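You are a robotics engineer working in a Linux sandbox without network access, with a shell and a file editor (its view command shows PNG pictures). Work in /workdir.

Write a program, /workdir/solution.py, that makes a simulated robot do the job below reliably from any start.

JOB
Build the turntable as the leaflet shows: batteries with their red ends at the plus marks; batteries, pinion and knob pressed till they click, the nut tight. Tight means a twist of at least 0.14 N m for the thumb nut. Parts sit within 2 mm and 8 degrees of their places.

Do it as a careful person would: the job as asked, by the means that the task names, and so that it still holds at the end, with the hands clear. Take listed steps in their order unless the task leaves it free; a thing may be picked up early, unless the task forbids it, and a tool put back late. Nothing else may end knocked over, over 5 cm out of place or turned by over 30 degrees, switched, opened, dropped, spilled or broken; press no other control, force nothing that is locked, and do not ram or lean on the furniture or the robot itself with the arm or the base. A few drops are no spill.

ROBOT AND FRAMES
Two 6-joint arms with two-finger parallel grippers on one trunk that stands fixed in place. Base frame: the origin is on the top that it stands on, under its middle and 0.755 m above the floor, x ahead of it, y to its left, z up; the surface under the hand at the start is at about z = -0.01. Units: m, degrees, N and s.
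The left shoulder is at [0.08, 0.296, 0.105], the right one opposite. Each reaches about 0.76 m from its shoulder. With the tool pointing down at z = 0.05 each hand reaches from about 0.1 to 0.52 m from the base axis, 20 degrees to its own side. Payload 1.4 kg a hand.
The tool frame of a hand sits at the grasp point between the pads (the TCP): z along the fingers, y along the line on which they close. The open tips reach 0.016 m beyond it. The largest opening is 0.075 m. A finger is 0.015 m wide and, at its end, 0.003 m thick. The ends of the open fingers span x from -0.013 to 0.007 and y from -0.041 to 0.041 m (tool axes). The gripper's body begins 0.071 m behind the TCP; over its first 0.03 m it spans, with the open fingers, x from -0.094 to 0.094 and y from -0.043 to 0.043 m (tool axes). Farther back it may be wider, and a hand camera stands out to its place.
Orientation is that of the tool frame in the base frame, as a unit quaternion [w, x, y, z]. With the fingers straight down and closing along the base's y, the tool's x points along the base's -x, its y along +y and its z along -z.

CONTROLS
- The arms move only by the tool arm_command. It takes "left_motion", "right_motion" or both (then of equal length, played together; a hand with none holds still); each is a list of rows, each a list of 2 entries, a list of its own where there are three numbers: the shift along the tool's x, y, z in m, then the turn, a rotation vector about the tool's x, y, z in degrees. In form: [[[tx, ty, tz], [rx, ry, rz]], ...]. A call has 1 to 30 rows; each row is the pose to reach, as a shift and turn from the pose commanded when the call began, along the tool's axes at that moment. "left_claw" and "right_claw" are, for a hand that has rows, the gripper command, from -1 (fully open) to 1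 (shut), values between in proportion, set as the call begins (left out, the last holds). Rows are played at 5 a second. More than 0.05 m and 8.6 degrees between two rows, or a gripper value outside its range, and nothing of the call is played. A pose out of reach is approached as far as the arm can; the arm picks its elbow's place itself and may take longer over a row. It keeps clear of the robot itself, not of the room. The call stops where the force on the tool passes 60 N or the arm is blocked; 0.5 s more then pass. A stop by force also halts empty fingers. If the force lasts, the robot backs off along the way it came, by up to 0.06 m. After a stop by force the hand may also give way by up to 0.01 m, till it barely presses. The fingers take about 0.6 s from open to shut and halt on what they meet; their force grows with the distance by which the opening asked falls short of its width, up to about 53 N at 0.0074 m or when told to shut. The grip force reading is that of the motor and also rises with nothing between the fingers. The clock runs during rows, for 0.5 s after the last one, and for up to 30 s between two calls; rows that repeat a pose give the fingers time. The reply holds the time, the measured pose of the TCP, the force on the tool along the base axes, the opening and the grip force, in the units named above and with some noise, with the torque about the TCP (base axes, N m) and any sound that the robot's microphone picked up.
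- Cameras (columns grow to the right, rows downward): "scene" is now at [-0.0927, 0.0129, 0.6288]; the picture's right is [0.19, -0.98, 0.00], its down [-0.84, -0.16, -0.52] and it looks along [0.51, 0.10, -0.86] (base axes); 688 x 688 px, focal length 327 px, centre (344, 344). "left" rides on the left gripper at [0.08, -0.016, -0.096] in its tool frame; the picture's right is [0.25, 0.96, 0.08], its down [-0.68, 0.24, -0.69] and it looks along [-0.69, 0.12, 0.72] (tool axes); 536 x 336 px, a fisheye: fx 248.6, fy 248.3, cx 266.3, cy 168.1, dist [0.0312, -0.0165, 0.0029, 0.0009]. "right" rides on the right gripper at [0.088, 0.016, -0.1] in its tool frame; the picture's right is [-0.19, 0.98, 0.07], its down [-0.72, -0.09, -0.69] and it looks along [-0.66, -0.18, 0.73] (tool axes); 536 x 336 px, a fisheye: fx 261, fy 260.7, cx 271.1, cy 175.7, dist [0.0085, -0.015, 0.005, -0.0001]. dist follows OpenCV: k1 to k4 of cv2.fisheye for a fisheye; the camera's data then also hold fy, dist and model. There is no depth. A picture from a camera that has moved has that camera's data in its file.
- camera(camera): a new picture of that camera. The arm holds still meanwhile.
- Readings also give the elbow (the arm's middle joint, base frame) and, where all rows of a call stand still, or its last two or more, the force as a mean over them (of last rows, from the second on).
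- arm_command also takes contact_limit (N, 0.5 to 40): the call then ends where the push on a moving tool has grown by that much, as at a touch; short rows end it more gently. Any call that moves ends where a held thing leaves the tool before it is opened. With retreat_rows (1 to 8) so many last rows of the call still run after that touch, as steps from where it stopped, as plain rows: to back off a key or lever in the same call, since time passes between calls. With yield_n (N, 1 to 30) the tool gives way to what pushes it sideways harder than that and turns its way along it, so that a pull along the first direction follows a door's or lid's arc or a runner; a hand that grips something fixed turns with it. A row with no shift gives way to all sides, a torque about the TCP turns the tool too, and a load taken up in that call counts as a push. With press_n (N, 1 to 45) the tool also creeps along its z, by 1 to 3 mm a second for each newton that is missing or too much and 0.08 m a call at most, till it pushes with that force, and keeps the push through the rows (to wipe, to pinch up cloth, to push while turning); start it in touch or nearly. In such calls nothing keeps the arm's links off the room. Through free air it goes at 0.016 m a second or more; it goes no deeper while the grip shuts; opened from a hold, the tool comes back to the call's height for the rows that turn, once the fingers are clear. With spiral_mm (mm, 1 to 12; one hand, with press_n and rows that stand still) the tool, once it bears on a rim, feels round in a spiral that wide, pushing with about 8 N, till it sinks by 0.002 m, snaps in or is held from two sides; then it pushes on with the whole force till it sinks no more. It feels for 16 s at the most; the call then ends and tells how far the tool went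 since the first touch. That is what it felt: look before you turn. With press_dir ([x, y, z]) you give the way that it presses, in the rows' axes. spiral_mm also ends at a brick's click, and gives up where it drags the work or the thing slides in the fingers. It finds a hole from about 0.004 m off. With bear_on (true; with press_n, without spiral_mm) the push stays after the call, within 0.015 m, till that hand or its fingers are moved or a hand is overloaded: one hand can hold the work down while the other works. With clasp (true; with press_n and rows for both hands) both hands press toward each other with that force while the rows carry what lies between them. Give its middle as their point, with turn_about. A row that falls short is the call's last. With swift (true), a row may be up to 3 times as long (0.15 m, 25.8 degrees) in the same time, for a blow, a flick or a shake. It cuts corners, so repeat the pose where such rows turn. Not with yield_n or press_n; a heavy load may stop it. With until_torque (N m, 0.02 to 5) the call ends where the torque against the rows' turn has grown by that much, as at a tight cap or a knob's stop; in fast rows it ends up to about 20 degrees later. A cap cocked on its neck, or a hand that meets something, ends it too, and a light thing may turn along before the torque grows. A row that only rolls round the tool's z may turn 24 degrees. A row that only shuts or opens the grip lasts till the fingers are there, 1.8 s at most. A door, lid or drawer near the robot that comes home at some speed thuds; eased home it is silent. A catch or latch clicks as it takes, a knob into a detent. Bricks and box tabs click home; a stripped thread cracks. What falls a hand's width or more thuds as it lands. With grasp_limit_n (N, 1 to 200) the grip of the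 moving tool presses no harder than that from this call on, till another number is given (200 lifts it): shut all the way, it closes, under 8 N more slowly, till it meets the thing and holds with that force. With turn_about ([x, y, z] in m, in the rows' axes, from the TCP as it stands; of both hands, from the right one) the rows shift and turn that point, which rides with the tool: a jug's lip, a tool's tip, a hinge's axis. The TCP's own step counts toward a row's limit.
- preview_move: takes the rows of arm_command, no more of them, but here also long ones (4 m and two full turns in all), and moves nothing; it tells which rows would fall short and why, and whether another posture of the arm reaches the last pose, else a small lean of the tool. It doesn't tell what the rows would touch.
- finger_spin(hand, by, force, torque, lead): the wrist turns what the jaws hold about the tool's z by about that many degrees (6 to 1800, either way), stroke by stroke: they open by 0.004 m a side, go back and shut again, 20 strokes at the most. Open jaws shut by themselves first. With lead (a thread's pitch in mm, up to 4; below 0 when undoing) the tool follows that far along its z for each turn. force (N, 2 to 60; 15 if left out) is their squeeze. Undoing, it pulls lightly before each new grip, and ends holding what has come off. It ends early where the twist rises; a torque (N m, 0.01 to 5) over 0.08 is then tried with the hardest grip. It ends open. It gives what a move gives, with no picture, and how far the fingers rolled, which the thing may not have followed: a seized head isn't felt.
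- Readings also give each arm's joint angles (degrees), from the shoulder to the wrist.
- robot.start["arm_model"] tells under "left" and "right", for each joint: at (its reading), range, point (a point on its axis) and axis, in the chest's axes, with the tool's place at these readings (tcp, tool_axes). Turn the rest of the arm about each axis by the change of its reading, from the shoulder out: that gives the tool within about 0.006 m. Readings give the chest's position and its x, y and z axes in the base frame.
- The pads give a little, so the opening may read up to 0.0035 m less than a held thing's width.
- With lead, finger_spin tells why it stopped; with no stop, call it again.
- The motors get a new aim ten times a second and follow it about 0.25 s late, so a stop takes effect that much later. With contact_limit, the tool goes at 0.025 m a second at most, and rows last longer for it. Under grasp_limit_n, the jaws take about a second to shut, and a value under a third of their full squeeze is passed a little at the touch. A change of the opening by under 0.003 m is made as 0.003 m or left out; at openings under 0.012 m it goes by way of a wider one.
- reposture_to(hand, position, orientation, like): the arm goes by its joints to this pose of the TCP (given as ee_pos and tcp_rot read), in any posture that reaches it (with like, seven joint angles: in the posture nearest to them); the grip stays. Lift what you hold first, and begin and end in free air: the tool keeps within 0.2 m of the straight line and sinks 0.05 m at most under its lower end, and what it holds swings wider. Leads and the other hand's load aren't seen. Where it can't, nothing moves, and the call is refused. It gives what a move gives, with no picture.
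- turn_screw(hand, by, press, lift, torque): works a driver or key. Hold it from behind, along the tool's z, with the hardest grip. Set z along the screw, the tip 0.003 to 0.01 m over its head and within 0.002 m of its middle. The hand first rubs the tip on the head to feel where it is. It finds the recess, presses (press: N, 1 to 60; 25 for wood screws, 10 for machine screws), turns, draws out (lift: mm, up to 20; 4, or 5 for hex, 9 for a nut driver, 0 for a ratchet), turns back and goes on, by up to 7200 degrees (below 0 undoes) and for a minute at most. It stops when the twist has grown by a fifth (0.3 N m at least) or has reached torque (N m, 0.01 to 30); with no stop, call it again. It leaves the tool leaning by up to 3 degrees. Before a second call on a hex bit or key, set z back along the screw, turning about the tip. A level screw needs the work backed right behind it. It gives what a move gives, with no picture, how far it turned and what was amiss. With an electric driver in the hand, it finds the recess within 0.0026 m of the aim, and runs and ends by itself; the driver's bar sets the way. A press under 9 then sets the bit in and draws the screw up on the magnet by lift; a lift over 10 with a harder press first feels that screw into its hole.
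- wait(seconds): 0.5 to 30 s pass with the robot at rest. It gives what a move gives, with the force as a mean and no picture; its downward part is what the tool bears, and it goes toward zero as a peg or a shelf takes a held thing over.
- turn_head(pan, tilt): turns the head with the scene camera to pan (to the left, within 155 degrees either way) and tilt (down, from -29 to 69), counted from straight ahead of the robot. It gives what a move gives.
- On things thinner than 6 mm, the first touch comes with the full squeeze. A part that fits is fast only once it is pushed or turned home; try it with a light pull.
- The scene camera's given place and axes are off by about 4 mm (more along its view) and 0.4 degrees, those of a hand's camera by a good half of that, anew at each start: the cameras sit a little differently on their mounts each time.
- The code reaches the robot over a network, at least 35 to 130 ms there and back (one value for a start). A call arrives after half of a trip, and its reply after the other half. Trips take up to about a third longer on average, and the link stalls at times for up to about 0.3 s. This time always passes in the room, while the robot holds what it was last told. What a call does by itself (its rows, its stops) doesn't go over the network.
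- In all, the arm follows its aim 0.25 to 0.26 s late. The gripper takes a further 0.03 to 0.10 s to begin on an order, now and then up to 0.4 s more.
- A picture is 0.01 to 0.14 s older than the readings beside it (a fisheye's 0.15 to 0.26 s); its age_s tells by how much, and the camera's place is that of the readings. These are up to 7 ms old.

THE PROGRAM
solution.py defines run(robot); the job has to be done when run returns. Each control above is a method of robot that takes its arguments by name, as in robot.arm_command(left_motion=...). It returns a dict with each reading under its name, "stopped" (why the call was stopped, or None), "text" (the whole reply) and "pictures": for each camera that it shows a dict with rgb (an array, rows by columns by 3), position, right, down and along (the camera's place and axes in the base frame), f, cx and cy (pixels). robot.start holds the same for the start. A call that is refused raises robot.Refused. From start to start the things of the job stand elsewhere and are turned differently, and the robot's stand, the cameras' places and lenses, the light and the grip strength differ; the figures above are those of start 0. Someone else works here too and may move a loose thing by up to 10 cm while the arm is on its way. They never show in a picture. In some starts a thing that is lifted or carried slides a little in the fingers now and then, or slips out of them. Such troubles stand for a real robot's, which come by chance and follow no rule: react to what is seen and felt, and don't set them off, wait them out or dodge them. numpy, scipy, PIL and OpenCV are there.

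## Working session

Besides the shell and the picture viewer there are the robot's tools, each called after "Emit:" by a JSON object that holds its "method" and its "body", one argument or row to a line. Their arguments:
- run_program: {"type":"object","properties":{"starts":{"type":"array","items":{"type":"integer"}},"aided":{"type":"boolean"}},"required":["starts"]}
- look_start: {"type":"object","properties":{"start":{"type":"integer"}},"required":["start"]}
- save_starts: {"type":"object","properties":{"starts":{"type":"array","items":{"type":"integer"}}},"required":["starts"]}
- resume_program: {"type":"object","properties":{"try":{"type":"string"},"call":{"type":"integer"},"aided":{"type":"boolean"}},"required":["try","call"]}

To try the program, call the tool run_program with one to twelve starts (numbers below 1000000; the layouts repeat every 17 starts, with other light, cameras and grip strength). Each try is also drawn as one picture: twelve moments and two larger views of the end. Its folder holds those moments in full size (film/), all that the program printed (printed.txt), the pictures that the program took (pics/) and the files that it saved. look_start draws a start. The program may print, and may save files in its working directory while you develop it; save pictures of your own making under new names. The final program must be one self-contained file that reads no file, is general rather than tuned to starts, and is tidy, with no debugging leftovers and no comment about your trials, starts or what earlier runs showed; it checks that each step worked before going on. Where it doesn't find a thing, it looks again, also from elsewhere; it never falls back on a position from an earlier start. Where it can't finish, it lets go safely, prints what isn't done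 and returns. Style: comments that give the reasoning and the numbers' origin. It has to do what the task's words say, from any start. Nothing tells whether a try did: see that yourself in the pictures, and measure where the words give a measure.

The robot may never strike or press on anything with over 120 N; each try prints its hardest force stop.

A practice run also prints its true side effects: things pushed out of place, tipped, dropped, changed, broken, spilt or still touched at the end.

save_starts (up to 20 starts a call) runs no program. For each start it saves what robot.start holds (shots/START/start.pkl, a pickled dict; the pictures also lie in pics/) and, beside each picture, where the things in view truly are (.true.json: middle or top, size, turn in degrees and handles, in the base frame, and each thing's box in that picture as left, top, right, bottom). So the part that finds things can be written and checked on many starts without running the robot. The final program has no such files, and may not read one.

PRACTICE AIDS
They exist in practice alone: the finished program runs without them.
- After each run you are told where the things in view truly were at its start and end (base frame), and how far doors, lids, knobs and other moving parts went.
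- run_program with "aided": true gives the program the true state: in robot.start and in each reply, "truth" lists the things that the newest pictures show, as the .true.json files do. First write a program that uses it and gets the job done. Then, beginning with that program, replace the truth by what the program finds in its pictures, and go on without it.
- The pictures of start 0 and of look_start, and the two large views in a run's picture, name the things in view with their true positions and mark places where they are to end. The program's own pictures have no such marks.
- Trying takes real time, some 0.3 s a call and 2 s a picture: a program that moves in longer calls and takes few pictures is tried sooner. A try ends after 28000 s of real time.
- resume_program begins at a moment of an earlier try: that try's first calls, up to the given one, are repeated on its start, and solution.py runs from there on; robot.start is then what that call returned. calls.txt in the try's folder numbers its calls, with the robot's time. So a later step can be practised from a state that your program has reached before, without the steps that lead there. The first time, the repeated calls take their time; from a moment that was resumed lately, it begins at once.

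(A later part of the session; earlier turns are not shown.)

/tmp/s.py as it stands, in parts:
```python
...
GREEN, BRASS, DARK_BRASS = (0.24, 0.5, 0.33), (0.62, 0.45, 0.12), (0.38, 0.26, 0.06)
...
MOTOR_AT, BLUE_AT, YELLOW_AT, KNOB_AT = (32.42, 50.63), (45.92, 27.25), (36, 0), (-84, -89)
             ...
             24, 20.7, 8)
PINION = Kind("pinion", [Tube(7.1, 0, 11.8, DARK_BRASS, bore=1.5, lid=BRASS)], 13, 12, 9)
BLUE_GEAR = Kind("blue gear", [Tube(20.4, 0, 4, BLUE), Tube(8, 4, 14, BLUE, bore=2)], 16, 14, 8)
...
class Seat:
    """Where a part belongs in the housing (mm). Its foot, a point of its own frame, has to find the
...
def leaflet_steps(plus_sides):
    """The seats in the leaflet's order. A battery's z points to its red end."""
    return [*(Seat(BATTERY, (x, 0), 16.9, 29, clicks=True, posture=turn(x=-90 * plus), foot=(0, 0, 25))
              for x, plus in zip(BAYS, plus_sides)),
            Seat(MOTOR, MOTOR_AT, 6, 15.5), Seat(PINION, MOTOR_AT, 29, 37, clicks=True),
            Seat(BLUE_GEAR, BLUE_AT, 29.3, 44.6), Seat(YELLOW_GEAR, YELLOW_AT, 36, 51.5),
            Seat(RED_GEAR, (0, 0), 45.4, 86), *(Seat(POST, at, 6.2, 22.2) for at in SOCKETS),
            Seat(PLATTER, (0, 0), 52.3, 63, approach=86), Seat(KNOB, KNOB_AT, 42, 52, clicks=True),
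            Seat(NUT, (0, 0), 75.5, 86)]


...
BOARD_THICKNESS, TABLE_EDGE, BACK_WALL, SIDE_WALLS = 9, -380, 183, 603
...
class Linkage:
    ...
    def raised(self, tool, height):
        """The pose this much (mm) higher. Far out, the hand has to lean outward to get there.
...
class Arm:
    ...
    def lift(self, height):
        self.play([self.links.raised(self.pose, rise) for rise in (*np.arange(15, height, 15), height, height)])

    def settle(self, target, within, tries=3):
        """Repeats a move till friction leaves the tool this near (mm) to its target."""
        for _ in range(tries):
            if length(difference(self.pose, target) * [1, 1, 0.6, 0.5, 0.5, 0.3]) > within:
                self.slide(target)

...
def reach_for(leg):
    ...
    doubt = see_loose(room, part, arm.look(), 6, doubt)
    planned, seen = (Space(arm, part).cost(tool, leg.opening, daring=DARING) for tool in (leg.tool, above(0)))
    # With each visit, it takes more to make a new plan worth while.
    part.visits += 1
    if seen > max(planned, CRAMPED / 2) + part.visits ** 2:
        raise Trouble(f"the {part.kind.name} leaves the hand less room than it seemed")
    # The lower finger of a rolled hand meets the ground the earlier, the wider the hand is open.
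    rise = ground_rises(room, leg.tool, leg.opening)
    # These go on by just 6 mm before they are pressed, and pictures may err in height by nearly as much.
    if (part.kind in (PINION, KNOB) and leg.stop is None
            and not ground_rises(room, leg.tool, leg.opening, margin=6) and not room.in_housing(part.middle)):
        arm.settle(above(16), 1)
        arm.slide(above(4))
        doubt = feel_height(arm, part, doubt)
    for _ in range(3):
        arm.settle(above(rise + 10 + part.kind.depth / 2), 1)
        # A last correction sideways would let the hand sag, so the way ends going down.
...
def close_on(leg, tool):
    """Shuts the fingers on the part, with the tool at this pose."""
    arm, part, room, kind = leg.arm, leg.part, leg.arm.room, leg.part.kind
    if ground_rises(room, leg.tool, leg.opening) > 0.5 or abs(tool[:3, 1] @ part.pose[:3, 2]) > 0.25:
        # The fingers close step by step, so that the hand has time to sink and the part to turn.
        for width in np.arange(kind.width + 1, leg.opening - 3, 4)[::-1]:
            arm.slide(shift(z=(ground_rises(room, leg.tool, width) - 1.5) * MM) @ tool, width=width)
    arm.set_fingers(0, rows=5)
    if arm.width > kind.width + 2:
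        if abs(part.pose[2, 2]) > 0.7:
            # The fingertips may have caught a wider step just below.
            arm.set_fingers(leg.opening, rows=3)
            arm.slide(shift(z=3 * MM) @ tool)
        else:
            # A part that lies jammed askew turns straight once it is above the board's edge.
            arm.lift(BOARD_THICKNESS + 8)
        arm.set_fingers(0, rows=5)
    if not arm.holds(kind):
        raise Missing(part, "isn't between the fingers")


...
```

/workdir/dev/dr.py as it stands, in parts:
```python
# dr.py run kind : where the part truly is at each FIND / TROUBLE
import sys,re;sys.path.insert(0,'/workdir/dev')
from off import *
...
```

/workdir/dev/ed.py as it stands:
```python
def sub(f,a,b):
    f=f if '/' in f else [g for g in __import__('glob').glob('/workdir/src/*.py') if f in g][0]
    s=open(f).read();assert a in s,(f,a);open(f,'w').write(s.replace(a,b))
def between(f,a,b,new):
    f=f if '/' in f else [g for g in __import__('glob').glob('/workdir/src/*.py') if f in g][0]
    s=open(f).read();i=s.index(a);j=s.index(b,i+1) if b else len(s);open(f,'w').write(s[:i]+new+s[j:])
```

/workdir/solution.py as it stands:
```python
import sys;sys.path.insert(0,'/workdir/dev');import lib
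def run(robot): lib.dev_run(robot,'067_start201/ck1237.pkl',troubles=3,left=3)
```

```bash
cd /workdir && cat > /tmp/e9.py <<'E'
import sys;sys.path.insert(0,'/workdir/dev')
from ed import *
sub('85_','arm.lift(BOARD_THICKNESS + 8)','arm.settle(arm.links.raised(arm.pose, BOARD_THICKNESS + 6), 2)')
sub('25_','Seat(PINION, MOTOR_AT, 29, 37,','Seat(PINION, MOTOR_AT, 29, 38.5,')
sub('25_','lid=BRASS)], 13, 12, 9)','lid=BRASS)], 13, 12, 10)')
sub('85_','These go on by just 6 mm before','These go on by just 8 mm before')
E
python /tmp/e9.py; python dev/build.py /tmp/s.py; dev/fat "troubles=14"
```

```text
undefined set() unused set()
unused in cast {'lying'}
unused in outline {'eye'}
2462 lines
```

Emit:
{"method": "run_program", "body": {
  "starts": [272,239,240,275,259,243,261,262,263,247,265,251]
}}

```text
start 272: the program ran to its end; ended at 1416 s after 987 calls; force stops 0; side effects: none; picture: runs/069_start272/film.png
truly, at the start (base frame, m): motor middle [0.269, 0.044, 0.006], turned 108.0 degrees; blue gear middle [0.03, 0.529, -0.003], turned -86.0 degrees; yellow gear middle [0.256, 0.361, 0.006], turned 21.0 degrees; red gear middle [0.24, 0.456, 0.008], turned -11.0 degrees; ball post middle [0.162, 0.052, 0.013], turned 113.0 degrees; ball post middle [0.177, 0.381, 0.022], turned 61.0 degrees; ball post middle [0.191, 0.437, 0.022], turned 87.0 degrees; ball post middle [0.11, 0.483, -0.002], turned 101.0 degrees; platter middle [0.436, -0.319, 0.01], turned 137.0 degrees; pinion middle [0.247, -0.011, -0.004], turned -47.0 degrees; battery middle [0.458, -0.107, 0.006], turned 42.0 degrees; battery middle [0.237, -0.413, 0.006], turned -1.0 degrees; battery middle [0.33, 0.047, -0.003], turned 174.0 degrees; thumb nut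 middle [0.204, -0.352, 0.007], turned -64.0 degrees; speed knob middle [0.435, -0.183, 0.007], turned -17.0 degrees; turntable housing middle [0.283, 0.191, 0.042], turned -85.0 degrees
truly, at the end (base frame, m): ball post middle [0.221, 0.124, 0.028], turned 8.0 degrees; platter middle [0.282, 0.191, 0.062], turned -19.0 degrees; battery middle [0.205, 0.185, 0.016], turned -86.0 degrees; thumb nut middle [0.282, 0.191, 0.081], turned 134.0 degrees; speed knob middle [0.206, 0.096, 0.049], turned -48.0 degrees; turntable leaflet middle [0.379, 0.52, 0.132], turned -85.0 degrees; turntable housing middle [0.282, 0.191, 0.042], turned -86.0 degrees; blue backdrop board middle [0.336, 0.152, 0.0], turned -85.0 degrees
The battery has clicked home.
The battery has clicked home.
The battery has clicked home.
The motor is in its place.
The pinion has clicked home.
The blue gear is in its place.
The yellow gear is in its place.
The red gear is in its place.
The ball post is in its place.
The ball post is in its place.
The ball post is in its place.
The ball post is in its place.
The platter is in its place.
The speed knob has clicked home.
The nut holds a twist that reads 0.43 N m.
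The thumb nut is in its place.
built

start 239: the simulator could not run this start; take another

start 240: the program ran to its end; ended at 1441 s after 967 calls; force stops 0; side effects: none; picture: runs/069_start240/film.png
truly, at the start (base frame, m): motor middle [0.292, 0.034, 0.012], turned 138.0 degrees; blue gear middle [0.018, 0.524, 0.003], turned -24.0 degrees; yellow gear middle [0.238, 0.374, 0.012], turned 179.0 degrees; red gear middle [0.237, 0.462, 0.013], turned 143.0 degrees; ball post middle [0.173, 0.408, 0.028], turned 10.0 degrees; ball post middle [0.146, 0.425, 0.028], turned 131.0 degrees; ball post middle [0.138, 0.506, 0.028], turned 140.0 degrees; ball post middle [0.223, 0.602, 0.028], turned -10.0 degrees; platter middle [0.374, -0.292, 0.016], turned 16.0 degrees; pinion middle [0.206, 0.001, 0.002], turned -163.0 degrees; battery middle [0.467, -0.15, 0.012], turned 152.0 degrees; battery middle [0.161, 0.015, 0.003], turned 70.0 degrees; battery middle [0.476, -0.03, 0.012], turned 36.0 degrees; thumb nut middle [0.186, -0.272, 0.01], turned 133.0 degrees; speed knob middle [0.313, -0.132, 0.013], turned -165.0 degrees; turntable leaflet middle [0.372, 0.552, 0.137], turned -85.0 degrees
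truly, at the end (base frame, m): motor middle [0.304, 0.276, 0.027], turned 146.0 degrees; ball post middle [0.337, 0.29, 0.034], turned -31.0 degrees; ball post middle [0.347, 0.166, 0.034], turned 14.0 degrees; ball post middle [0.205, 0.279, 0.034], turned -56.0 degrees; platter middle [0.275, 0.223, 0.068], turned 71.0 degrees; pinion middle [0.304, 0.276, 0.039], turned -110.0 degrees; battery middle [0.224, 0.218, 0.022], turned -86.0 degrees; battery middle [0.25, 0.22, 0.022], turned -85.0 degrees; thumb nut middle [0.276, 0.223, 0.087], turned -3.0 degrees; speed knob middle [0.2, 0.127, 0.055], turned 163.0 degrees; turntable leaflet middle [0.372, 0.552, 0.137], turned -85.0 degrees; turntable housing middle [0.276, 0.223, 0.048], turned -85.0 degrees; blue backdrop board middle [0.329, 0.184, 0.005], turned -85.0 degrees; carton leaflet middle [0.259, -0.272, -0.207], turned -175.0 degrees
The battery has clicked home.
The battery has clicked home.
The battery has clicked home.
The motor is in its place.
The pinion has clicked home.
The blue gear is in its place.
The yellow gear is in its place.
The red gear is in its place.
The ball post is in its place.
The ball post is in its place.
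The ball post is in its place.
The ball post is in its place.
The platter is in its place.
The speed knob has clicked home.
Trying again, as the thumb nut isn't where it was.
The nut holds a twist that reads 0.44 N m.
The thumb nut is in its place.
built

start 275: the program ran to its end; ended at 1443 s after 1027 calls; force stops 0; side effects: none; picture: runs/069_start275/film.png
truly, at the start (base frame, m): motor middle [0.158, -0.159, 0.006], turned 79.0 degrees; blue gear middle [0.303, 0.336, 0.006], turned -69.0 degrees; yellow gear middle [0.29, 0.549, 0.006], turned -67.0 degrees; red gear middle [0.298, 0.402, 0.008], turned 101.0 degrees; ball post middle [0.243, 0.348, 0.022], turned 74.0 degrees; ball post middle [0.22, 0.294, 0.022], turned -37.0 degrees; ball post middle [0.242, 0.428, 0.022], turned 138.0 degrees; ball post middle [0.198, 0.448, 0.022], turned -27.0 degrees; platter middle [0.43, -0.371, 0.01], turned -149.0 degrees; pinion middle [0.196, -0.208, 0.005], turned 2.0 degrees; battery middle [0.188, -0.03, -0.003], turned 109.0 degrees; battery middle [0.378, -0.096, -0.003], turned 170.0 degrees; battery middle [0.372, -0.033, -0.003], turned -7.0 degrees; thumb nut middle [0.241, -0.414, 0.007], turned -168.0 degrees; speed knob middle [0.426, -0.205, 0.007], turned -69.0 degrees; turntable housing middle [0.313, 0.152, 0.042], turned -91.0 degrees
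truly, at the end (base frame, m): platter middle [0.313, 0.152, 0.062], turned 65.0 degrees; thumb nut middle [0.313, 0.153, 0.082], turned 33.0 degrees; speed knob middle [0.228, 0.065, 0.049], turned -113.0 degrees; turntable leaflet middle [0.441, 0.47, 0.132], turned -91.0 degrees; turntable housing middle [0.313, 0.153, 0.042], turned -91.0 degrees; blue backdrop board middle [0.362, 0.109, 0.0], turned -91.0 degrees
The battery has clicked home.
Trying again, as the battery isn't where it was.
The battery has clicked home.
The battery has clicked home.
The motor is in its place.
The pinion has clicked home.
The blue gear is in its place.
The yellow gear is in its place.
The red gear is in its place.
The ball post is in its place.
The ball post is in its place.
The ball post is in its place.
The ball post is in its place.
The platter is in its place.
The speed knob has clicked home.
The nut holds a twist that reads 0.44 N m.
The thumb nut is in its place.
built

start 259: the program ran to its end; ended at 1429 s after 994 calls; force stops 0; side effects: none; picture: runs/069_start259/film.png
truly, at the start (base frame, m): motor middle [0.298, 0.048, 0.008], turned -165.0 degrees; blue gear middle [0.224, 0.656, 0.008], turned 106.0 degrees; yellow gear middle [0.284, 0.378, 0.008], turned 151.0 degrees; red gear middle [0.289, 0.438, 0.01], turned -70.0 degrees; ball post middle [0.209, 0.39, 0.024], turned -82.0 degrees; ball post middle [0.186, 0.419, 0.024], turned 13.0 degrees; ball post middle [0.206, 0.443, 0.024], turned 46.0 degrees; ball post middle [0.201, 0.62, 0.024], turned -111.0 degrees; platter middle [0.395, -0.33, 0.012], turned -42.0 degrees; pinion middle [0.139, -0.206, -0.002], turned -98.0 degrees; battery middle [0.26, -0.378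, 0.009], turned 140.0 degrees; battery middle [0.472, -0.108, 0.009], turned -10.0 degrees; battery middle [0.376, -0.068, 0.0], turned -127.0 degrees; thumb nut middle [0.161, -0.356, 0.005], turned 166.0 degrees; speed knob middle [0.381, -0.01, 0.0], turned 85.0 degrees; turntable leaflet middle [0.425, 0.511, 0.134], turned -90.0 degrees
truly, at the end (base frame, m): ball post middle [0.233, 0.131, 0.03], turned -38.0 degrees; platter middle [0.3, 0.191, 0.064], turned 155.0 degrees; battery middle [0.222, 0.193, 0.019], turned -90.0 degrees; thumb nut middle [0.3, 0.192, 0.084], turned 5.0 degrees; speed knob middle [0.215, 0.104, 0.052], turned 79.0 degrees; turntable leaflet middle [0.425, 0.511, 0.134], turned -90.0 degrees; turntable housing middle [0.3, 0.192, 0.044], turned -90.0 degrees; blue backdrop board middle [0.35, 0.148, 0.002], turned -90.0 degrees
truly, parts that move: top sink unit drawer slides from 0 (shut) to 475 (open) mm: 0 at the start, 0 to 0 on the way, 0 at the end
The battery has clicked home.
Trying again, as the battery leaves the hand less room than it seemed.
The battery has clicked home.
Trying again, as the battery isn't where it was.
The battery has clicked home.
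The motor is in its place.
The pinion has clicked home.
The blue gear is in its place.
The yellow gear is in its place.
The red gear is in its place.
The ball post is in its place.
The ball post is in its place.
The ball post is in its place.
The ball post is in its place.
The platter is in its place.
The speed knob has clicked home.
The nut holds a twist that reads 0.36 N m.
The thumb nut is in its place.
built

start 243: the program ran to its end; ended at 1447 s after 927 calls; force stops 0; side effects: none; picture: runs/069_start243/film.png
truly, at the start (base frame, m): motor middle [0.234, -0.182, 0.019], turned 41.0 degrees; blue gear middle [0.269, 0.332, 0.01], turned 159.0 degrees; yellow gear middle [0.271, 0.554, 0.01], turned -147.0 degrees; red gear middle [0.296, 0.383, 0.011], turned -20.0 degrees; ball post middle [0.206, 0.323, 0.025], turned 130.0 degrees; ball post middle [0.226, 0.352, 0.025], turned -165.0 degrees; ball post middle [0.259, 0.44, 0.025], turned 140.0 degrees; ball post middle [0.328, 0.48, 0.025], turned 90.0 degrees; platter middle [0.41, -0.394, 0.014], turned 140.0 degrees; pinion middle [0.252, -0.007, 0.0], turned -14.0 degrees; battery middle [0.368, -0.1, 0.001], turned 60.0 degrees; battery middle [0.328, -0.006, 0.001], turned -29.0 degrees; battery middle [0.395, -0.037, 0.001], turned 131.0 degrees; thumb nut middle [0.178, -0.287, 0.01], turned -8.0 degrees; speed knob middle [0.161, -0.367, 0.011], turned 166.0 degrees; turntable housing middle [0.307, 0.143, 0.045], turned -94.0 degrees
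truly, at the end (base frame, m): motor middle [0.343, 0.191, 0.025], turned 166.0 degrees; ball post middle [0.245, 0.209, 0.031], turned -6.0 degrees; platter middle [0.307, 0.142, 0.066], turned 151.0 degrees; battery middle [0.255, 0.146, 0.02], turned -94.0 degrees; battery middle [0.229, 0.148, 0.02], turned -94.0 degrees; thumb nut middle [0.307, 0.143, 0.085], turned -111.0 degrees; speed knob middle [0.218, 0.059, 0.053], turned -122.0 degrees; turntable leaflet middle [0.45, 0.454, 0.135], turned -94.0 degrees; turntable housing middle [0.307, 0.143, 0.045], turned -94.0 degrees; blue backdrop board middle [0.354, 0.097, 0.003], turned -94.0 degrees; carton leaflet middle [0.219, -0.344, -0.209], turned 176.0 degrees
The battery has clicked home.
The battery has clicked home.
The battery has clicked home.
The motor is in its place.
The pinion has clicked home.
The blue gear is in its place.
The yellow gear is in its place.
The red gear is in its place.
The ball post is in its place.
The ball post is in its place.
The ball post is in its place.
The ball post is in its place.
The platter is in its place.
The speed knob has clicked home.
The nut holds a twist that reads 0.38 N m.
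The thumb nut is in its place.
built

start 261: the simulator could not run this start; take another

start 262: the program ran to its end; ended at 1630 s after 1364 calls; force stops 0; side effects: none; picture: runs/069_start262/film.png
truly, at the start (base frame, m): motor middle [0.215, -0.216, 0.018], turned 179.0 degrees; blue gear middle [0.228, 0.357, 0.009], turned -160.0 degrees; yellow gear middle [0.181, 0.617, 0.009], turned -111.0 degrees; red gear middle [0.218, 0.444, 0.01], turned 118.0 degrees; ball post middle [0.17, 0.446, 0.025], turned -171.0 degrees; ball post middle [0.149, 0.238, 0.025], turned 152.0 degrees; ball post middle [0.172, 0.485, 0.025], turned -135.0 degrees; ball post middle [0.121, 0.629, 0.025], turned -87.0 degrees; platter middle [0.413, -0.301, 0.013], turned 82.0 degrees; pinion middle [0.267, -0.24, 0.008], turned -110.0 degrees; battery middle [0.495, -0.018, 0.009], turned 96.0 degrees; battery middle [0.205, -0.27, 0.009], turned -140.0 degrees; battery middle [0.449, -0.143, 0.009], turned 174.0 degrees; thumb nut middle [0.372, 0.066, 0.0], turned -132.0 degrees; speed knob middle [0.212, -0.317, 0.01], turned -34.0 degrees; turntable leaflet middle [0.358, 0.538, 0.134], turned -84.0 degrees
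truly, at the end (base frame, m): ball post middle [0.342, 0.152, 0.031], turned 150.0 degrees; ball post middle [0.211, 0.139, 0.031], turned -118.0 degrees; platter middle [0.27, 0.207, 0.065], turned -110.0 degrees; battery middle [0.193, 0.199, 0.019], turned -84.0 degrees; thumb nut middle [0.27, 0.207, 0.084], turned -26.0 degrees; speed knob middle [0.196, 0.11, 0.052], turned 89.0 degrees; turntable leaflet middle [0.358, 0.538, 0.134], turned -84.0 degrees; turntable housing middle [0.27, 0.207, 0.045], turned -84.0 degrees; blue backdrop board middle [0.324, 0.17, 0.002], turned -84.0 degrees
The battery has clicked home.
The battery has clicked home.
The battery has clicked home.
The motor is in its place.
The pinion has clicked home.
The blue gear is in its place.
The yellow gear is in its place.
The red gear is in its place.
The ball post is in its place.
The ball post is in its place.
The ball post is in its place.
Trying again, as the ball post leaves the hand less room than it seemed.
The ball post is in its place.
The platter is in its place.
The speed knob has clicked home.
The nut holds a twist that reads 0.38 N m.
The thumb nut is in its place.
built

start 263: the program ran to its end; ended at 1360 s after 923 calls; force stops 0; side effects: none; picture: runs/069_start263/film.png
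truly, at the start (base frame, m): motor middle [0.184, -0.146, 0.015], turned -137.0 degrees; blue gear middle [0.292, 0.321, 0.006], turned -135.0 degrees; yellow gear middle [0.316, 0.534, 0.006], turned 114.0 degrees; red gear middle [0.31, 0.433, 0.008], turned -58.0 degrees; ball post middle [0.238, 0.329, 0.022], turned 26.0 degrees; ball post middle [0.249, 0.431, 0.022], turned 50.0 degrees; ball post middle [0.204, 0.197, 0.022], turned 11.0 degrees; ball post middle [0.23, 0.55, 0.022], turned -145.0 degrees; platter middle [0.407, -0.337, 0.01], turned 22.0 degrees; pinion middle [0.274, -0.059, -0.004], turned 90.0 degrees; battery middle [0.482, -0.112, 0.006], turned -27.0 degrees; battery middle [0.15, -0.264, 0.004], turned 4.0 degrees; battery middle [0.496, -0.05, 0.006], turned -173.0 degrees; thumb nut middle [0.391, -0.089, -0.002], turned -102.0 degrees; speed knob middle [0.385, 0.0, -0.002], turned 96.0 degrees; turntable housing middle [0.316, 0.161, 0.042], turned -94.0 degrees
truly, at the end (base frame, m): motor middle [0.352, 0.208, 0.021], turned -55.0 degrees; ball post middle [0.254, 0.227, 0.028], turned -171.0 degrees; ball post middle [0.246, 0.104, 0.028], turned 120.0 degrees; platter middle [0.316, 0.161, 0.062], turned -119.0 degrees; battery middle [0.264, 0.164, 0.016], turned -94.0 degrees; battery middle [0.29, 0.162, 0.016], turned -94.0 degrees; thumb nut middle [0.316, 0.16, 0.082], turned 127.0 degrees; speed knob middle [0.226, 0.078, 0.049], turned 79.0 degrees; turntable leaflet middle [0.461, 0.471, 0.132], turned -94.0 degrees; turntable housing middle [0.316, 0.16, 0.042], turned -94.0 degrees; blue backdrop board middle [0.363, 0.114, 0.0], turned -94.0 degrees; carton leaflet middle [0.225, -0.326, -0.212], turned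 176.0 degrees
The battery has clicked home.
The battery has clicked home.
The battery has clicked home.
The motor is in its place.
The pinion has clicked home.
The blue gear is in its place.
The yellow gear is in its place.
The red gear is in its place.
The ball post is in its place.
The ball post is in its place.
The ball post is in its place.
The ball post is in its place.
The platter is in its place.
The speed knob has clicked home.
The nut holds a twist that reads 0.44 N m.
The thumb nut is in its place.
built

start 247: the program ran to its end; ended at 1387 s after 955 calls; force stops 0; side effects: none; picture: runs/069_start247/film.png
truly, at the start (base frame, m): motor middle [0.332, 0.054, 0.01], turned -10.0 degrees; blue gear middle [0.172, 0.65, 0.01], turned 82.0 degrees; yellow gear middle [0.253, 0.368, 0.01], turned -70.0 degrees; red gear middle [0.246, 0.456, 0.011], turned 31.0 degrees; ball post middle [0.182, 0.372, 0.025], turned 116.0 degrees; ball post middle [0.176, 0.437, 0.025], turned 128.0 degrees; ball post middle [0.162, 0.482, 0.025], turned 65.0 degrees; ball post middle [0.183, 0.603, 0.025], turned -11.0 degrees; platter middle [0.43, -0.292, 0.014], turned 24.0 degrees; pinion middle [0.324, -0.13, 0.009], turned -8.0 degrees; battery middle [0.487, 0.024, 0.01], turned 4.0 degrees; battery middle [0.397, -0.064, 0.007], turned -86.0 degrees; battery middle [0.357, -0.018, 0.001], turned -98.0 degrees; thumb nut middle [0.231, -0.346, 0.01], turned 97.0 degrees; speed knob middle [0.236, -0.252, 0.011], turned -7.0 degrees; turntable leaflet middle [0.383, 0.548, 0.135], turned -85.0 degrees
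truly, at the end (base frame, m): motor middle [0.313, 0.271, 0.025], turned -27.0 degrees; ball post middle [0.346, 0.285, 0.031], turned 91.0 degrees; ball post middle [0.214, 0.274, 0.031], turned -54.0 degrees; platter middle [0.285, 0.217, 0.066], turned -110.0 degrees; battery middle [0.207, 0.212, 0.02], turned -85.0 degrees; battery middle [0.233, 0.214, 0.02], turned -86.0 degrees; thumb nut middle [0.285, 0.218, 0.085], turned -79.0 degrees; speed knob middle [0.208, 0.122, 0.053], turned 44.0 degrees; turntable leaflet middle [0.383, 0.548, 0.135], turned -85.0 degrees; turntable housing middle [0.285, 0.218, 0.045], turned -85.0 degrees; blue backdrop board middle [0.338, 0.18, 0.003], turned -85.0 degrees; carton leaflet middle [0.269, -0.276, -0.209], turned -175.0 degrees
The battery has clicked home.
The battery has clicked home.
The battery has clicked home.
The motor is in its place.
The pinion has clicked home.
The blue gear is in its place.
The yellow gear is in its place.
The red gear is in its place.
The ball post is in its place.
The ball post is in its place.
The ball post is in its place.
The ball post is in its place.
Trying again, as stopped in row 4 (left hand): the held thing left the tool; the commanded pose is now the measured one.
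Trying again, as the platter has slipped out of the fingers.
The platter is in its place.
The speed knob has clicked home.
The nut holds a twist that reads 0.35 N m.
The thumb nut is in its place.
built

start 265: the program ran to its end; ended at 1474 s after 1002 calls; force stops 0; side effects: none; picture: runs/069_start265/film.png
truly, at the start (base frame, m): motor middle [0.294, -0.146, 0.016], turned -113.0 degrees; blue gear middle [0.302, 0.33, 0.007], turned -14.0 degrees; yellow gear middle [0.293, 0.546, 0.007], turned -52.0 degrees; red gear middle [0.313, 0.43, 0.008], turned 46.0 degrees; ball post middle [0.257, 0.377, 0.022], turned 147.0 degrees; ball post middle [0.216, 0.421, 0.022], turned 39.0 degrees; ball post middle [0.244, 0.433, 0.022], turned -28.0 degrees; ball post middle [0.225, 0.526, 0.022], turned -35.0 degrees; platter middle [0.389, -0.34, 0.011], turned -152.0 degrees; pinion middle [0.123, -0.203, -0.003], turned 44.0 degrees; battery middle [0.494, -0.058, 0.007], turned 80.0 degrees; battery middle [0.2, -0.345, 0.007], turned 102.0 degrees; battery middle [0.442, -0.004, 0.007], turned -119.0 degrees; thumb nut middle [0.159, -0.359, 0.007], turned -18.0 degrees; speed knob middle [0.182, -0.279, 0.008], turned 125.0 degrees; turntable leaflet middle [0.457, 0.49, 0.132], turned -94.0 degrees
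truly, at the end (base frame, m): motor middle [0.349, 0.228, 0.022], turned -179.0 degrees; ball post middle [0.384, 0.237, 0.028], turned 99.0 degrees; ball post middle [0.252, 0.245, 0.028], turned -106.0 degrees; platter middle [0.314, 0.18, 0.063], turned 62.0 degrees; battery middle [0.262, 0.182, 0.017], turned -93.0 degrees; battery middle [0.288, 0.181, 0.017], turned -94.0 degrees; thumb nut middle [0.314, 0.179, 0.082], turned 136.0 degrees; speed knob middle [0.225, 0.096, 0.05], turned 121.0 degrees; turntable leaflet middle [0.457, 0.49, 0.132], turned -94.0 degrees; turntable housing middle [0.314, 0.179, 0.042], turned -94.0 degrees; blue backdrop board middle [0.361, 0.133, 0.0], turned -94.0 degrees; carton leaflet middle [0.225, -0.308, -0.212], turned 176.0 degrees
The battery has clicked home.
The battery has clicked home.
The battery has clicked home.
The motor is in its place.
The pinion has clicked home.
The blue gear is in its place.
The yellow gear is in its place.
The red gear is in its place.
The ball post is in its place.
The ball post is in its place.
The ball post is in its place.
The ball post is in its place.
The platter is in its place.
The speed knob has clicked home.
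The nut holds a twist that reads 0.45 N m.
The thumb nut is in its place.
built

start 251: the program ran to its end; ended at 1046 s after 750 calls; force stops 0; side effects: spin post3 is still touched; picture: runs/069_start251/film.png
truly, at the start (base frame, m): motor middle [0.344, -0.035, 0.01], turned -77.0 degrees; blue gear middle [0.128, 0.507, 0.001], turned -66.0 degrees; yellow gear middle [0.205, 0.004, 0.001], turned 178.0 degrees; red gear middle [0.345, 0.389, 0.011], turned 173.0 degrees; ball post middle [0.244, 0.319, 0.025], turned -162.0 degrees; ball post middle [0.265, 0.433, 0.025], turned -9.0 degrees; ball post middle [0.226, 0.475, 0.001], turned -97.0 degrees; ball post middle [0.222, 0.509, 0.016], turned 165.0 degrees; platter middle [0.369, -0.355, 0.014], turned 26.0 degrees; pinion middle [0.384, -0.019, 0.0], turned -105.0 degrees; battery middle [0.52, -0.041, 0.01], turned -46.0 degrees; battery middle [0.383, -0.105, 0.001], turned -101.0 degrees; battery middle [0.437, -0.096, 0.009], turned 4.0 degrees; thumb nut middle [0.272, -0.438, 0.01], turned -63.0 degrees; speed knob middle [0.147, -0.314, 0.003], turned 89.0 degrees; turntable housing middle [0.341, 0.149, 0.045], turned -96.0 degrees
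truly, at the end (base frame, m): motor middle [0.379, 0.196, 0.025], turned -88.0 degrees; blue gear middle [0.39, 0.171, 0.039], turned -167.0 degrees; yellow gear middle [0.377, 0.145, 0.045], turned -147.0 degrees; red gear middle [0.341, 0.149, 0.056], turned 59.0 degrees; ball post middle [0.413, 0.204, 0.031], turned 143.0 degrees; ball post middle [0.4, 0.08, 0.031], turned -69.0 degrees; ball post middle [0.148, -0.073, 0.141], turned -163.0 degrees; ball post middle [0.268, 0.095, 0.031], turned 68.0 degrees; platter middle [0.369, -0.355, 0.014], turned 26.0 degrees; pinion middle [0.379, 0.196, 0.037], turned -112.0 degrees; battery middle [0.263, 0.157, 0.02], turned -96.0 degrees; battery middle [0.289, 0.155, 0.02], turned -96.0 degrees; battery middle [0.315, 0.152, 0.02], turned -96.0 degrees; thumb nut middle [0.272, -0.438, 0.01], turned -63.0 degrees; speed knob middle [0.147, -0.314, 0.003], turned 89.0 degrees; turntable housing middle [0.341, 0.149, 0.045], turned -96.0 degrees
The battery has clicked home.
The battery has clicked home.
The battery has clicked home.
The motor is in its place.
The pinion has clicked home.
The blue gear is in its place.
The yellow gear is in its place.
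Trying again, as the red gear isn't where it was.
The red gear is in its place.
The ball post is in its place.
The ball post is in its place.
The ball post is in its place.
Trying again, as a pose was out of reach.
Trying again, as the hand has no room to let go of the ball post.
Trying again, as the hand has no room to let go of the ball post.
Trying again, as the hand has no room to let go of the ball post.
Trying again, as the hand has no room to let go of the ball post.
Trying again, as the hand has no room to let go of the ball post.
Trying again, as the hand has no room to let go of the ball post.
Trying again, as the hand has no room to let go of the ball post.
Trying again, as the hand has no room to let go of the ball post.
Trying again, as the hand has no room to let go of the ball post.
Trying again, as the hand has no room to let go of the ball post.
Trying again, as the hand has no room to let go of the ball post.
Trying again, as the hand has no room to let go of the ball post.
Trying again, as the hand has no room to let go of the ball post.
ended Halt('troubles')
```

```bash
cd /workdir && cp -r src dev/src_v15 && ls runs | tail -15 && W=190 dev/odd 069 | head -80
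```

```text
067_start200
067_start201
067_start202
067_start205
068_start201
069_start240
069_start243
069_start247
069_start251
069_start259
069_start262
069_start263
069_start265
069_start272
069_start275
== 069_start240
pinion #330 m.79 m.48 NOTE felt 2.6 2.3 g rel0.5 P1 low2.1 <snap F11.0> load0.50 hous0.72
speed knob #714 m.95 m.88 NOTE felt 0.8 4.0 g rel0.5 P1 low1.0 <snap F33.5> load0.97 hous0.59
thumb nut #765 m.72 m.7 g rel2.3 down3.8 m.48 load0.56
thumb nut #818 m.78 m.01 TROUBLE the thumb nut isn't where it was
thumb nut #839 m.82 m.76 g rel0.5 P2 n n n n n n n n n n TIGHT [ 0.   -0.1   0.03  0.11  0.16  0.15  0.15  0.17  0.15  0.16  0.18  0.19  0.17  0.26  0.38  0.32] n TIGHT [ 0.   -0.01  0.07  0
CHECKPOINT thumb nut 839 t 1172.7 cpu 209 21:57:24
== 069_start243
ball post 1 0.59;
battery #178 m.46 m.35 g rel0.6 P3 low6.0 <snap F9.8> load0.55 hous0.80
pinion #326 m.8 m.63 NOTE felt 0.8 3.4 g rel0.9 P2 low1.1 <snap F11.0> load0.53 hous0.75
speed knob #732 m.99 m.99 NOTE felt 0.8 2.5 g rel0.1 P1 low3.5 <snap F23.6> load0.81 hous0.54
thumb nut #812 m.68 m.59 g rel0.4 P4 n n n n n n n n n n TIGHT [0.   0.21 0.19 0.25 0.29 0.42 0.33 0.39 0.38] SEAT-0.5/0.93 BUILT load0.72 hous0.75
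CHECKPOINT thumb nut 812 t 1189.0 cpu 215 21:58:54
== 069_start247
pinion #312 m.81 m.6 NOTE felt 2.6 3.3 g rel0.6 P1 low1.6 <snap F22.3> load0.68 hous0.76
platter #638 m.98 m.96 g g g rel0.0 down10.2 m.89 load0.88
platter #673 m.94 m.95 g rel0.2 TROUBLE stopped in row 4 (left hand): the held thing left the tool; the commanded pose is  TROUBLE the platter has slipped out of the fingers load0.99
speed knob #768 m.96 m.98 NOTE felt 0.2 3.0 g rel0.1 P1 low2.4 <snap F35.6> load0.96 hous0.56
thumb nut #848 m.79 m.57 g rel0.5 P2 n n n n n n n n n n TIGHT [ 0.   -0.1   0.    0.04  0.12  0.23  0.24  0.3   0.32  0.37  0.35] SEAT-0.2/0.98 BUILT load0.87 hous0.81
CHECKPOINT thumb nut 848 t 1151.9 cpu 154 21:57:23
== 069_start251
ends0.3/0.9 ends0.3/0.8 ends0.7/0.8 ends-0.3/1.0 ends-0.2/1.0 ends-0.5/1.0
pinion #365 m.73 m.68 NOTE felt 1.6 3.3 g rel1.5 P2 low1.2 <snap F26.9> load0.39 hous0.75
red gear #494 m.71 m.0 TROUBLE the red gear isn't where it was
ball post #675 m.7 m.63 g OOR#691 TROUBLE a pose was out of reach OOR#692 rel8.1 down5.4 m.74 load0.87
ball post #706 m.74 m.81 g g g TROUBLE the hand has no room to let go of the ball post TROUBLE the hand has no room to let go of the ball post TROUBLE the hand has no room to let go of the b
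CHECKPOINT ball post 706 t 973.0 cpu 149 21:51:05
== 069_start259
blue gear 1 0.81;
battery #210 m.83 m.84 TROUBLE the battery leaves the hand less room than it seemed
battery #281 m.01 TROUBLE the battery isn't where it was
pinion #393 m.75 m.7 NOTE felt 2.8 2.4 g rel0.8 P1 low2.1 <snap F14.4> load0.39 hous0.79
yellow gear #468 m.82 m.77 g g g rel0.2 P1 low-2.5 SEAT-0.5/0.66 load0.68 hous0.71
speed knob #788 m.93 m.99 NOTE felt 2.3 4.5 g rel0.1 P1 low1.6 <snap F39.4> load0.79 hous0.53
thumb nut #882 m.72 m.54 g rel0.4 P3 n n n n n n n n n n TIGHT [0.   0.1  0.11 0.21 0.22 0.39 0.36] SEAT-0.1/0.9 BUILT load0.77 hous0.77
CHECKPOINT thumb nut 882 t 1187.9 cpu 179 21:56:56
== 069_start262
ball post 0 0.55; ball post 1 0.76;
pinion #447 m.78 m.59 NOTE felt 3.1 2.9 g rel0.3 P1 low2.4 <snap F15.7> load0.50 hous0.80
ball post #813 m.82 m.77 TROUBLE the ball post leaves the hand less room than it seemed
speed knob #1212 m.98 m.99 NOTE felt 1.1 3.2 g g rel0.2 P1 low2.2 <snap F15.2> load0.92 hous0.59
thumb nut #1259 m.84 m.75 g rel0.5 P3 n n n n n n n n n n TIGHT [0.   0.04 0.11 0.26 0.32 0.37 0.38] SEAT0.1/0.9 BUILT load0.86 hous0.81
CHECKPOINT thumb nut 1259 t 1389.2 cpu 236 22:01:57
== 069_start263
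pinion #376 m.74 m.62 NOTE felt 2.8 2.2 g g g rel1.5 P2 low1.3 <snap F24.0> load0.55 hous0.72
red gear #501 m.66 m.6 g rel1.4 P1 low29.4 low29.4 low11.6 low-0.6 SEAT-0.9/0.65 load0.52 hous0.70
speed knob #772 m.99 m.99 NOTE felt 0.7 3.4 g rel0.1 P1 low2.3 <snap F13.5> load0.93 hous0.62
thumb nut #816 m.77 m.75 g rel0.4 P2 n n n n n n n n n n TIGHT [0.   0.11 0.17 0.17 0.29 0.41 0.34 0.46 0.44] SEAT0.3/0.95 BUILT load0.91 hous0.79
CHECKPOINT thumb nut 816 t 1125.6 cpu 182 21:56:58
== 069_start265
motor 0 0.56; motor 1 0.65;
motor #307 m.62 m.5 g rel4.5 P3 low3.1 low3.1 low3.4 low3.5 low3.6 SEAT0.1/0.84 load0.62 hous0.74
pinion #394 m.76 m.51 NOTE felt 2.7 4.2 g g rel1.5 P2 low1.2 <snap F34.0> load0.35 hous0.76
speed knob #804 m.99 m.93 NOTE felt 1.1 4.2 g g rel0.1 P2 low1.3 <snap F33.6> load0.90 hous0.55
thumb nut #892 m.71 m.59 g g rel0.5 P2 n n n n n n n n n n TIGHT [ 0.   -0.01  0.12  0.18  0.26  0.3   0.39  0.34  0.44  0.45] SEAT0.3/0.92 BUILT load0.80 hous0.83
CHECKPOINT thumb nut 892 t 1212.9 cpu 173 22:01:25
== 069_start272
ends0.8/0.8
battery #135 m.56 m.45 g rel0.3 down1.4 m.46 load0.70
battery #228 m.77 m.74 g rel0.4 down2.6 m.48 load0.69
pinion #388 m.78 m.63 NOTE felt 0.9 3.6 g rel0.7 P1 low1.4 <snap F20.7> load0.50 hous0.78
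ball post #646 m.77 m.74 g rel13.6 down4.0 m.81 load0.72
speed knob #805 m.98 m.98 NOTE felt 0.4 2.5 g rel0.6 P1 low2.0 <snap F4.5> load0.86 hous0.61
thumb nut #877 m.75 m.66 g rel0.5 P2 n n n n n n n n n n TIGHT [ 0.   -0.06  0.    0.15  0.14  0.13  0.15  0.12  0.15  0.13  0.21  0.32  0.34  0.44  0.43] SEAT0.1/0.87 BUILT load0.74 hous0.8
CHECKPOINT thumb nut 877 t 1177.5 cpu 184 21:56:08
== 069_start275
battery #169 m.74 m.0 TROUBLE the battery isn't where it was
pinion #361 m.83 m.56 NOTE felt 5.8 2.1 g rel1.7 P2 low0.8 <snap F11.8> load0.44 hous0.76
speed knob #775 m.99 m.99 NOTE felt 1.0 2.1 g rel0.1 P1 low1.7 <snap F19.5> load0.94 hous0.55
thumb nut #848 m.82 m.63 g g rel0.4 P2 n n n n n n n n n n TIGHT [ 0.   -0.11  0.01  0.08  0.16  0.17  0.15  0.17  0.14  0.13  0.15  0.15  0.16  0.27  0.31  0.36] n TIGHT [ 0.   -0.09  0.05 
CHECKPOINT thumb nut 848 t 1121.1 cpu 148 21:54:00
```

```bash
cd /workdir && wc -l src/* && cat src/95_run.py
```

```text
    18 src/00_head.py
    85 src/10_geom.py
   150 src/20_solids.py
   136 src/25_models.py
   207 src/30_picture.py
   119 src/40_linkage.py
   109 src/50_room.py
   180 src/55_space.py
   211 src/60_arm.py
   246 src/65_search.py
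    85 src/70_calibrate.py
   181 src/75_survey.py
   204 src/80_plan.py
   198 src/85_handle.py
   261 src/90_assemble.py
   105 src/95_run.py
  2495 total


# ----------------------------------------------------------------------------
# The job.
# ----------------------------------------------------------------------------

# Parts of plain colours are looked for first, so that the dull ones aren't mistaken for them.
KIT = (RED_GEAR, BLUE_GEAR, YELLOW_GEAR, *[BATTERY] * 3, *[POST] * 4, KNOB, NUT, MOTOR, PINION)


class Job:
    def __init__(self, robot):
        self.room = Room()
        self.arms = left, right = [Arm(robot, side, self.room) for side in ("left", "right")]
        left.other, right.other = right, left
        self.seats = leaflet_steps((1, 1, 1))  # those still to fill
        self.lost = []

    def prepare(self):
        room, arms = self.room, self.arms
        pictures = get_bearings(room, arms)
        arms.sort(key=lambda arm: length(arm.links.base - room.housing.middle))
        pictures += survey(room, arms)
        plus_sides = find_plus_sides(room, pictures)
        room.housing.kind = Kind("housing", housing_solids(plus_sides))
        self.seats = leaflet_steps(plus_sides)
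        for kind in KIT:
            find(room, arms, kind, pictures)

    def free_hands(self):
        """After trouble: draws the hands back, and puts down what they still hold."""
        for arm in self.arms:
            if arm.held and arm.held.seat is not None:
                let_go(arm, SPARE_AT_SEAT)
            if arm.pose[2, 3] < 0.125:
                with contextlib.suppress(Trouble):
                    arm.lift(40)
            if part := arm.held:
                arm.set_fingers(0, rows=3)
                if not arm.holds(part.kind):
                    arm.held = None
                    raise Missing(part, "has slipped out of the fingers")
                put_down(arm, stopovers(self.room, self.arms, part))
                if part.kind in (PINION, KNOB):
                    raise Missing(part, "may have rolled over between the fingers")

    def carry(self, seat):
        """Brings a part one leg nearer to its seat."""
        leg = next_leg(self.room, self.arms, seat)
        pick_up(leg)
        if leg.stop is not None:
            put_down(leg.arm, [leg.stop])
        elif ground_rises(self.room, leg.tool, leg.opening) > 1.5:
            # The ground has kept the fingers from a deep grip, and at the seat the part might twist out of it.
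            put_down(leg.arm, stopovers(self.room, self.arms, leg.part))
        else:
            Fitting(leg.arm, seat).build_in()

    def fill(self, seat):
        troubled = False
        for _ in range(16):
            try:
                if troubled:
                    self.free_hands()
                while self.lost:
                    find_again(self.room, self.arms, self.lost[-1])
                    self.lost.pop()
                troubled = False
                if seat.filled:
                    return
                checkpoint(seat.kind.name, self)
                self.carry(seat)
            except Trouble as trouble:
                print(f"Trying again, as {trouble}.")
                log('TROUBLE', trouble); on_trouble()
                troubled = True
                if isinstance(trouble, Missing):
                    self.lost.append(trouble.part)
        raise Defeat(f"the {seat.kind.name} doesn't get into its place")

    def build(self):
        while self.seats:
            self.fill(self.seats[0])
            seat = self.seats.pop(0)
            print(f"The {seat.kind.name} {'has clicked home' if seat.clicks else 'is in its place'}.")
            if seat.kind is PLATTER:
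                # From now on it hides most of the housing, so its edges have to stand in.
                housing = self.room.housing
                housing.kind = Kind("housing", housing.kind.solids + platter_solids(seat.place[2]))
                self.room.parts = [part for part in self.room.parts if part.kind is not PLATTER]


def run(robot):
    job = Job(robot)
    try:
        job.prepare()
        job.build()
        print("The turntable is built.")
    except (Trouble, Defeat) as trouble:
        print(f"Stopped, as {trouble}. Not built in:", ", ".join(seat.kind.name for seat in job.seats))
        with contextlib.suppress(Trouble):
            job.free_hands()
    for arm in job.arms:
        with contextlib.suppress(Trouble):
            arm.park()
```

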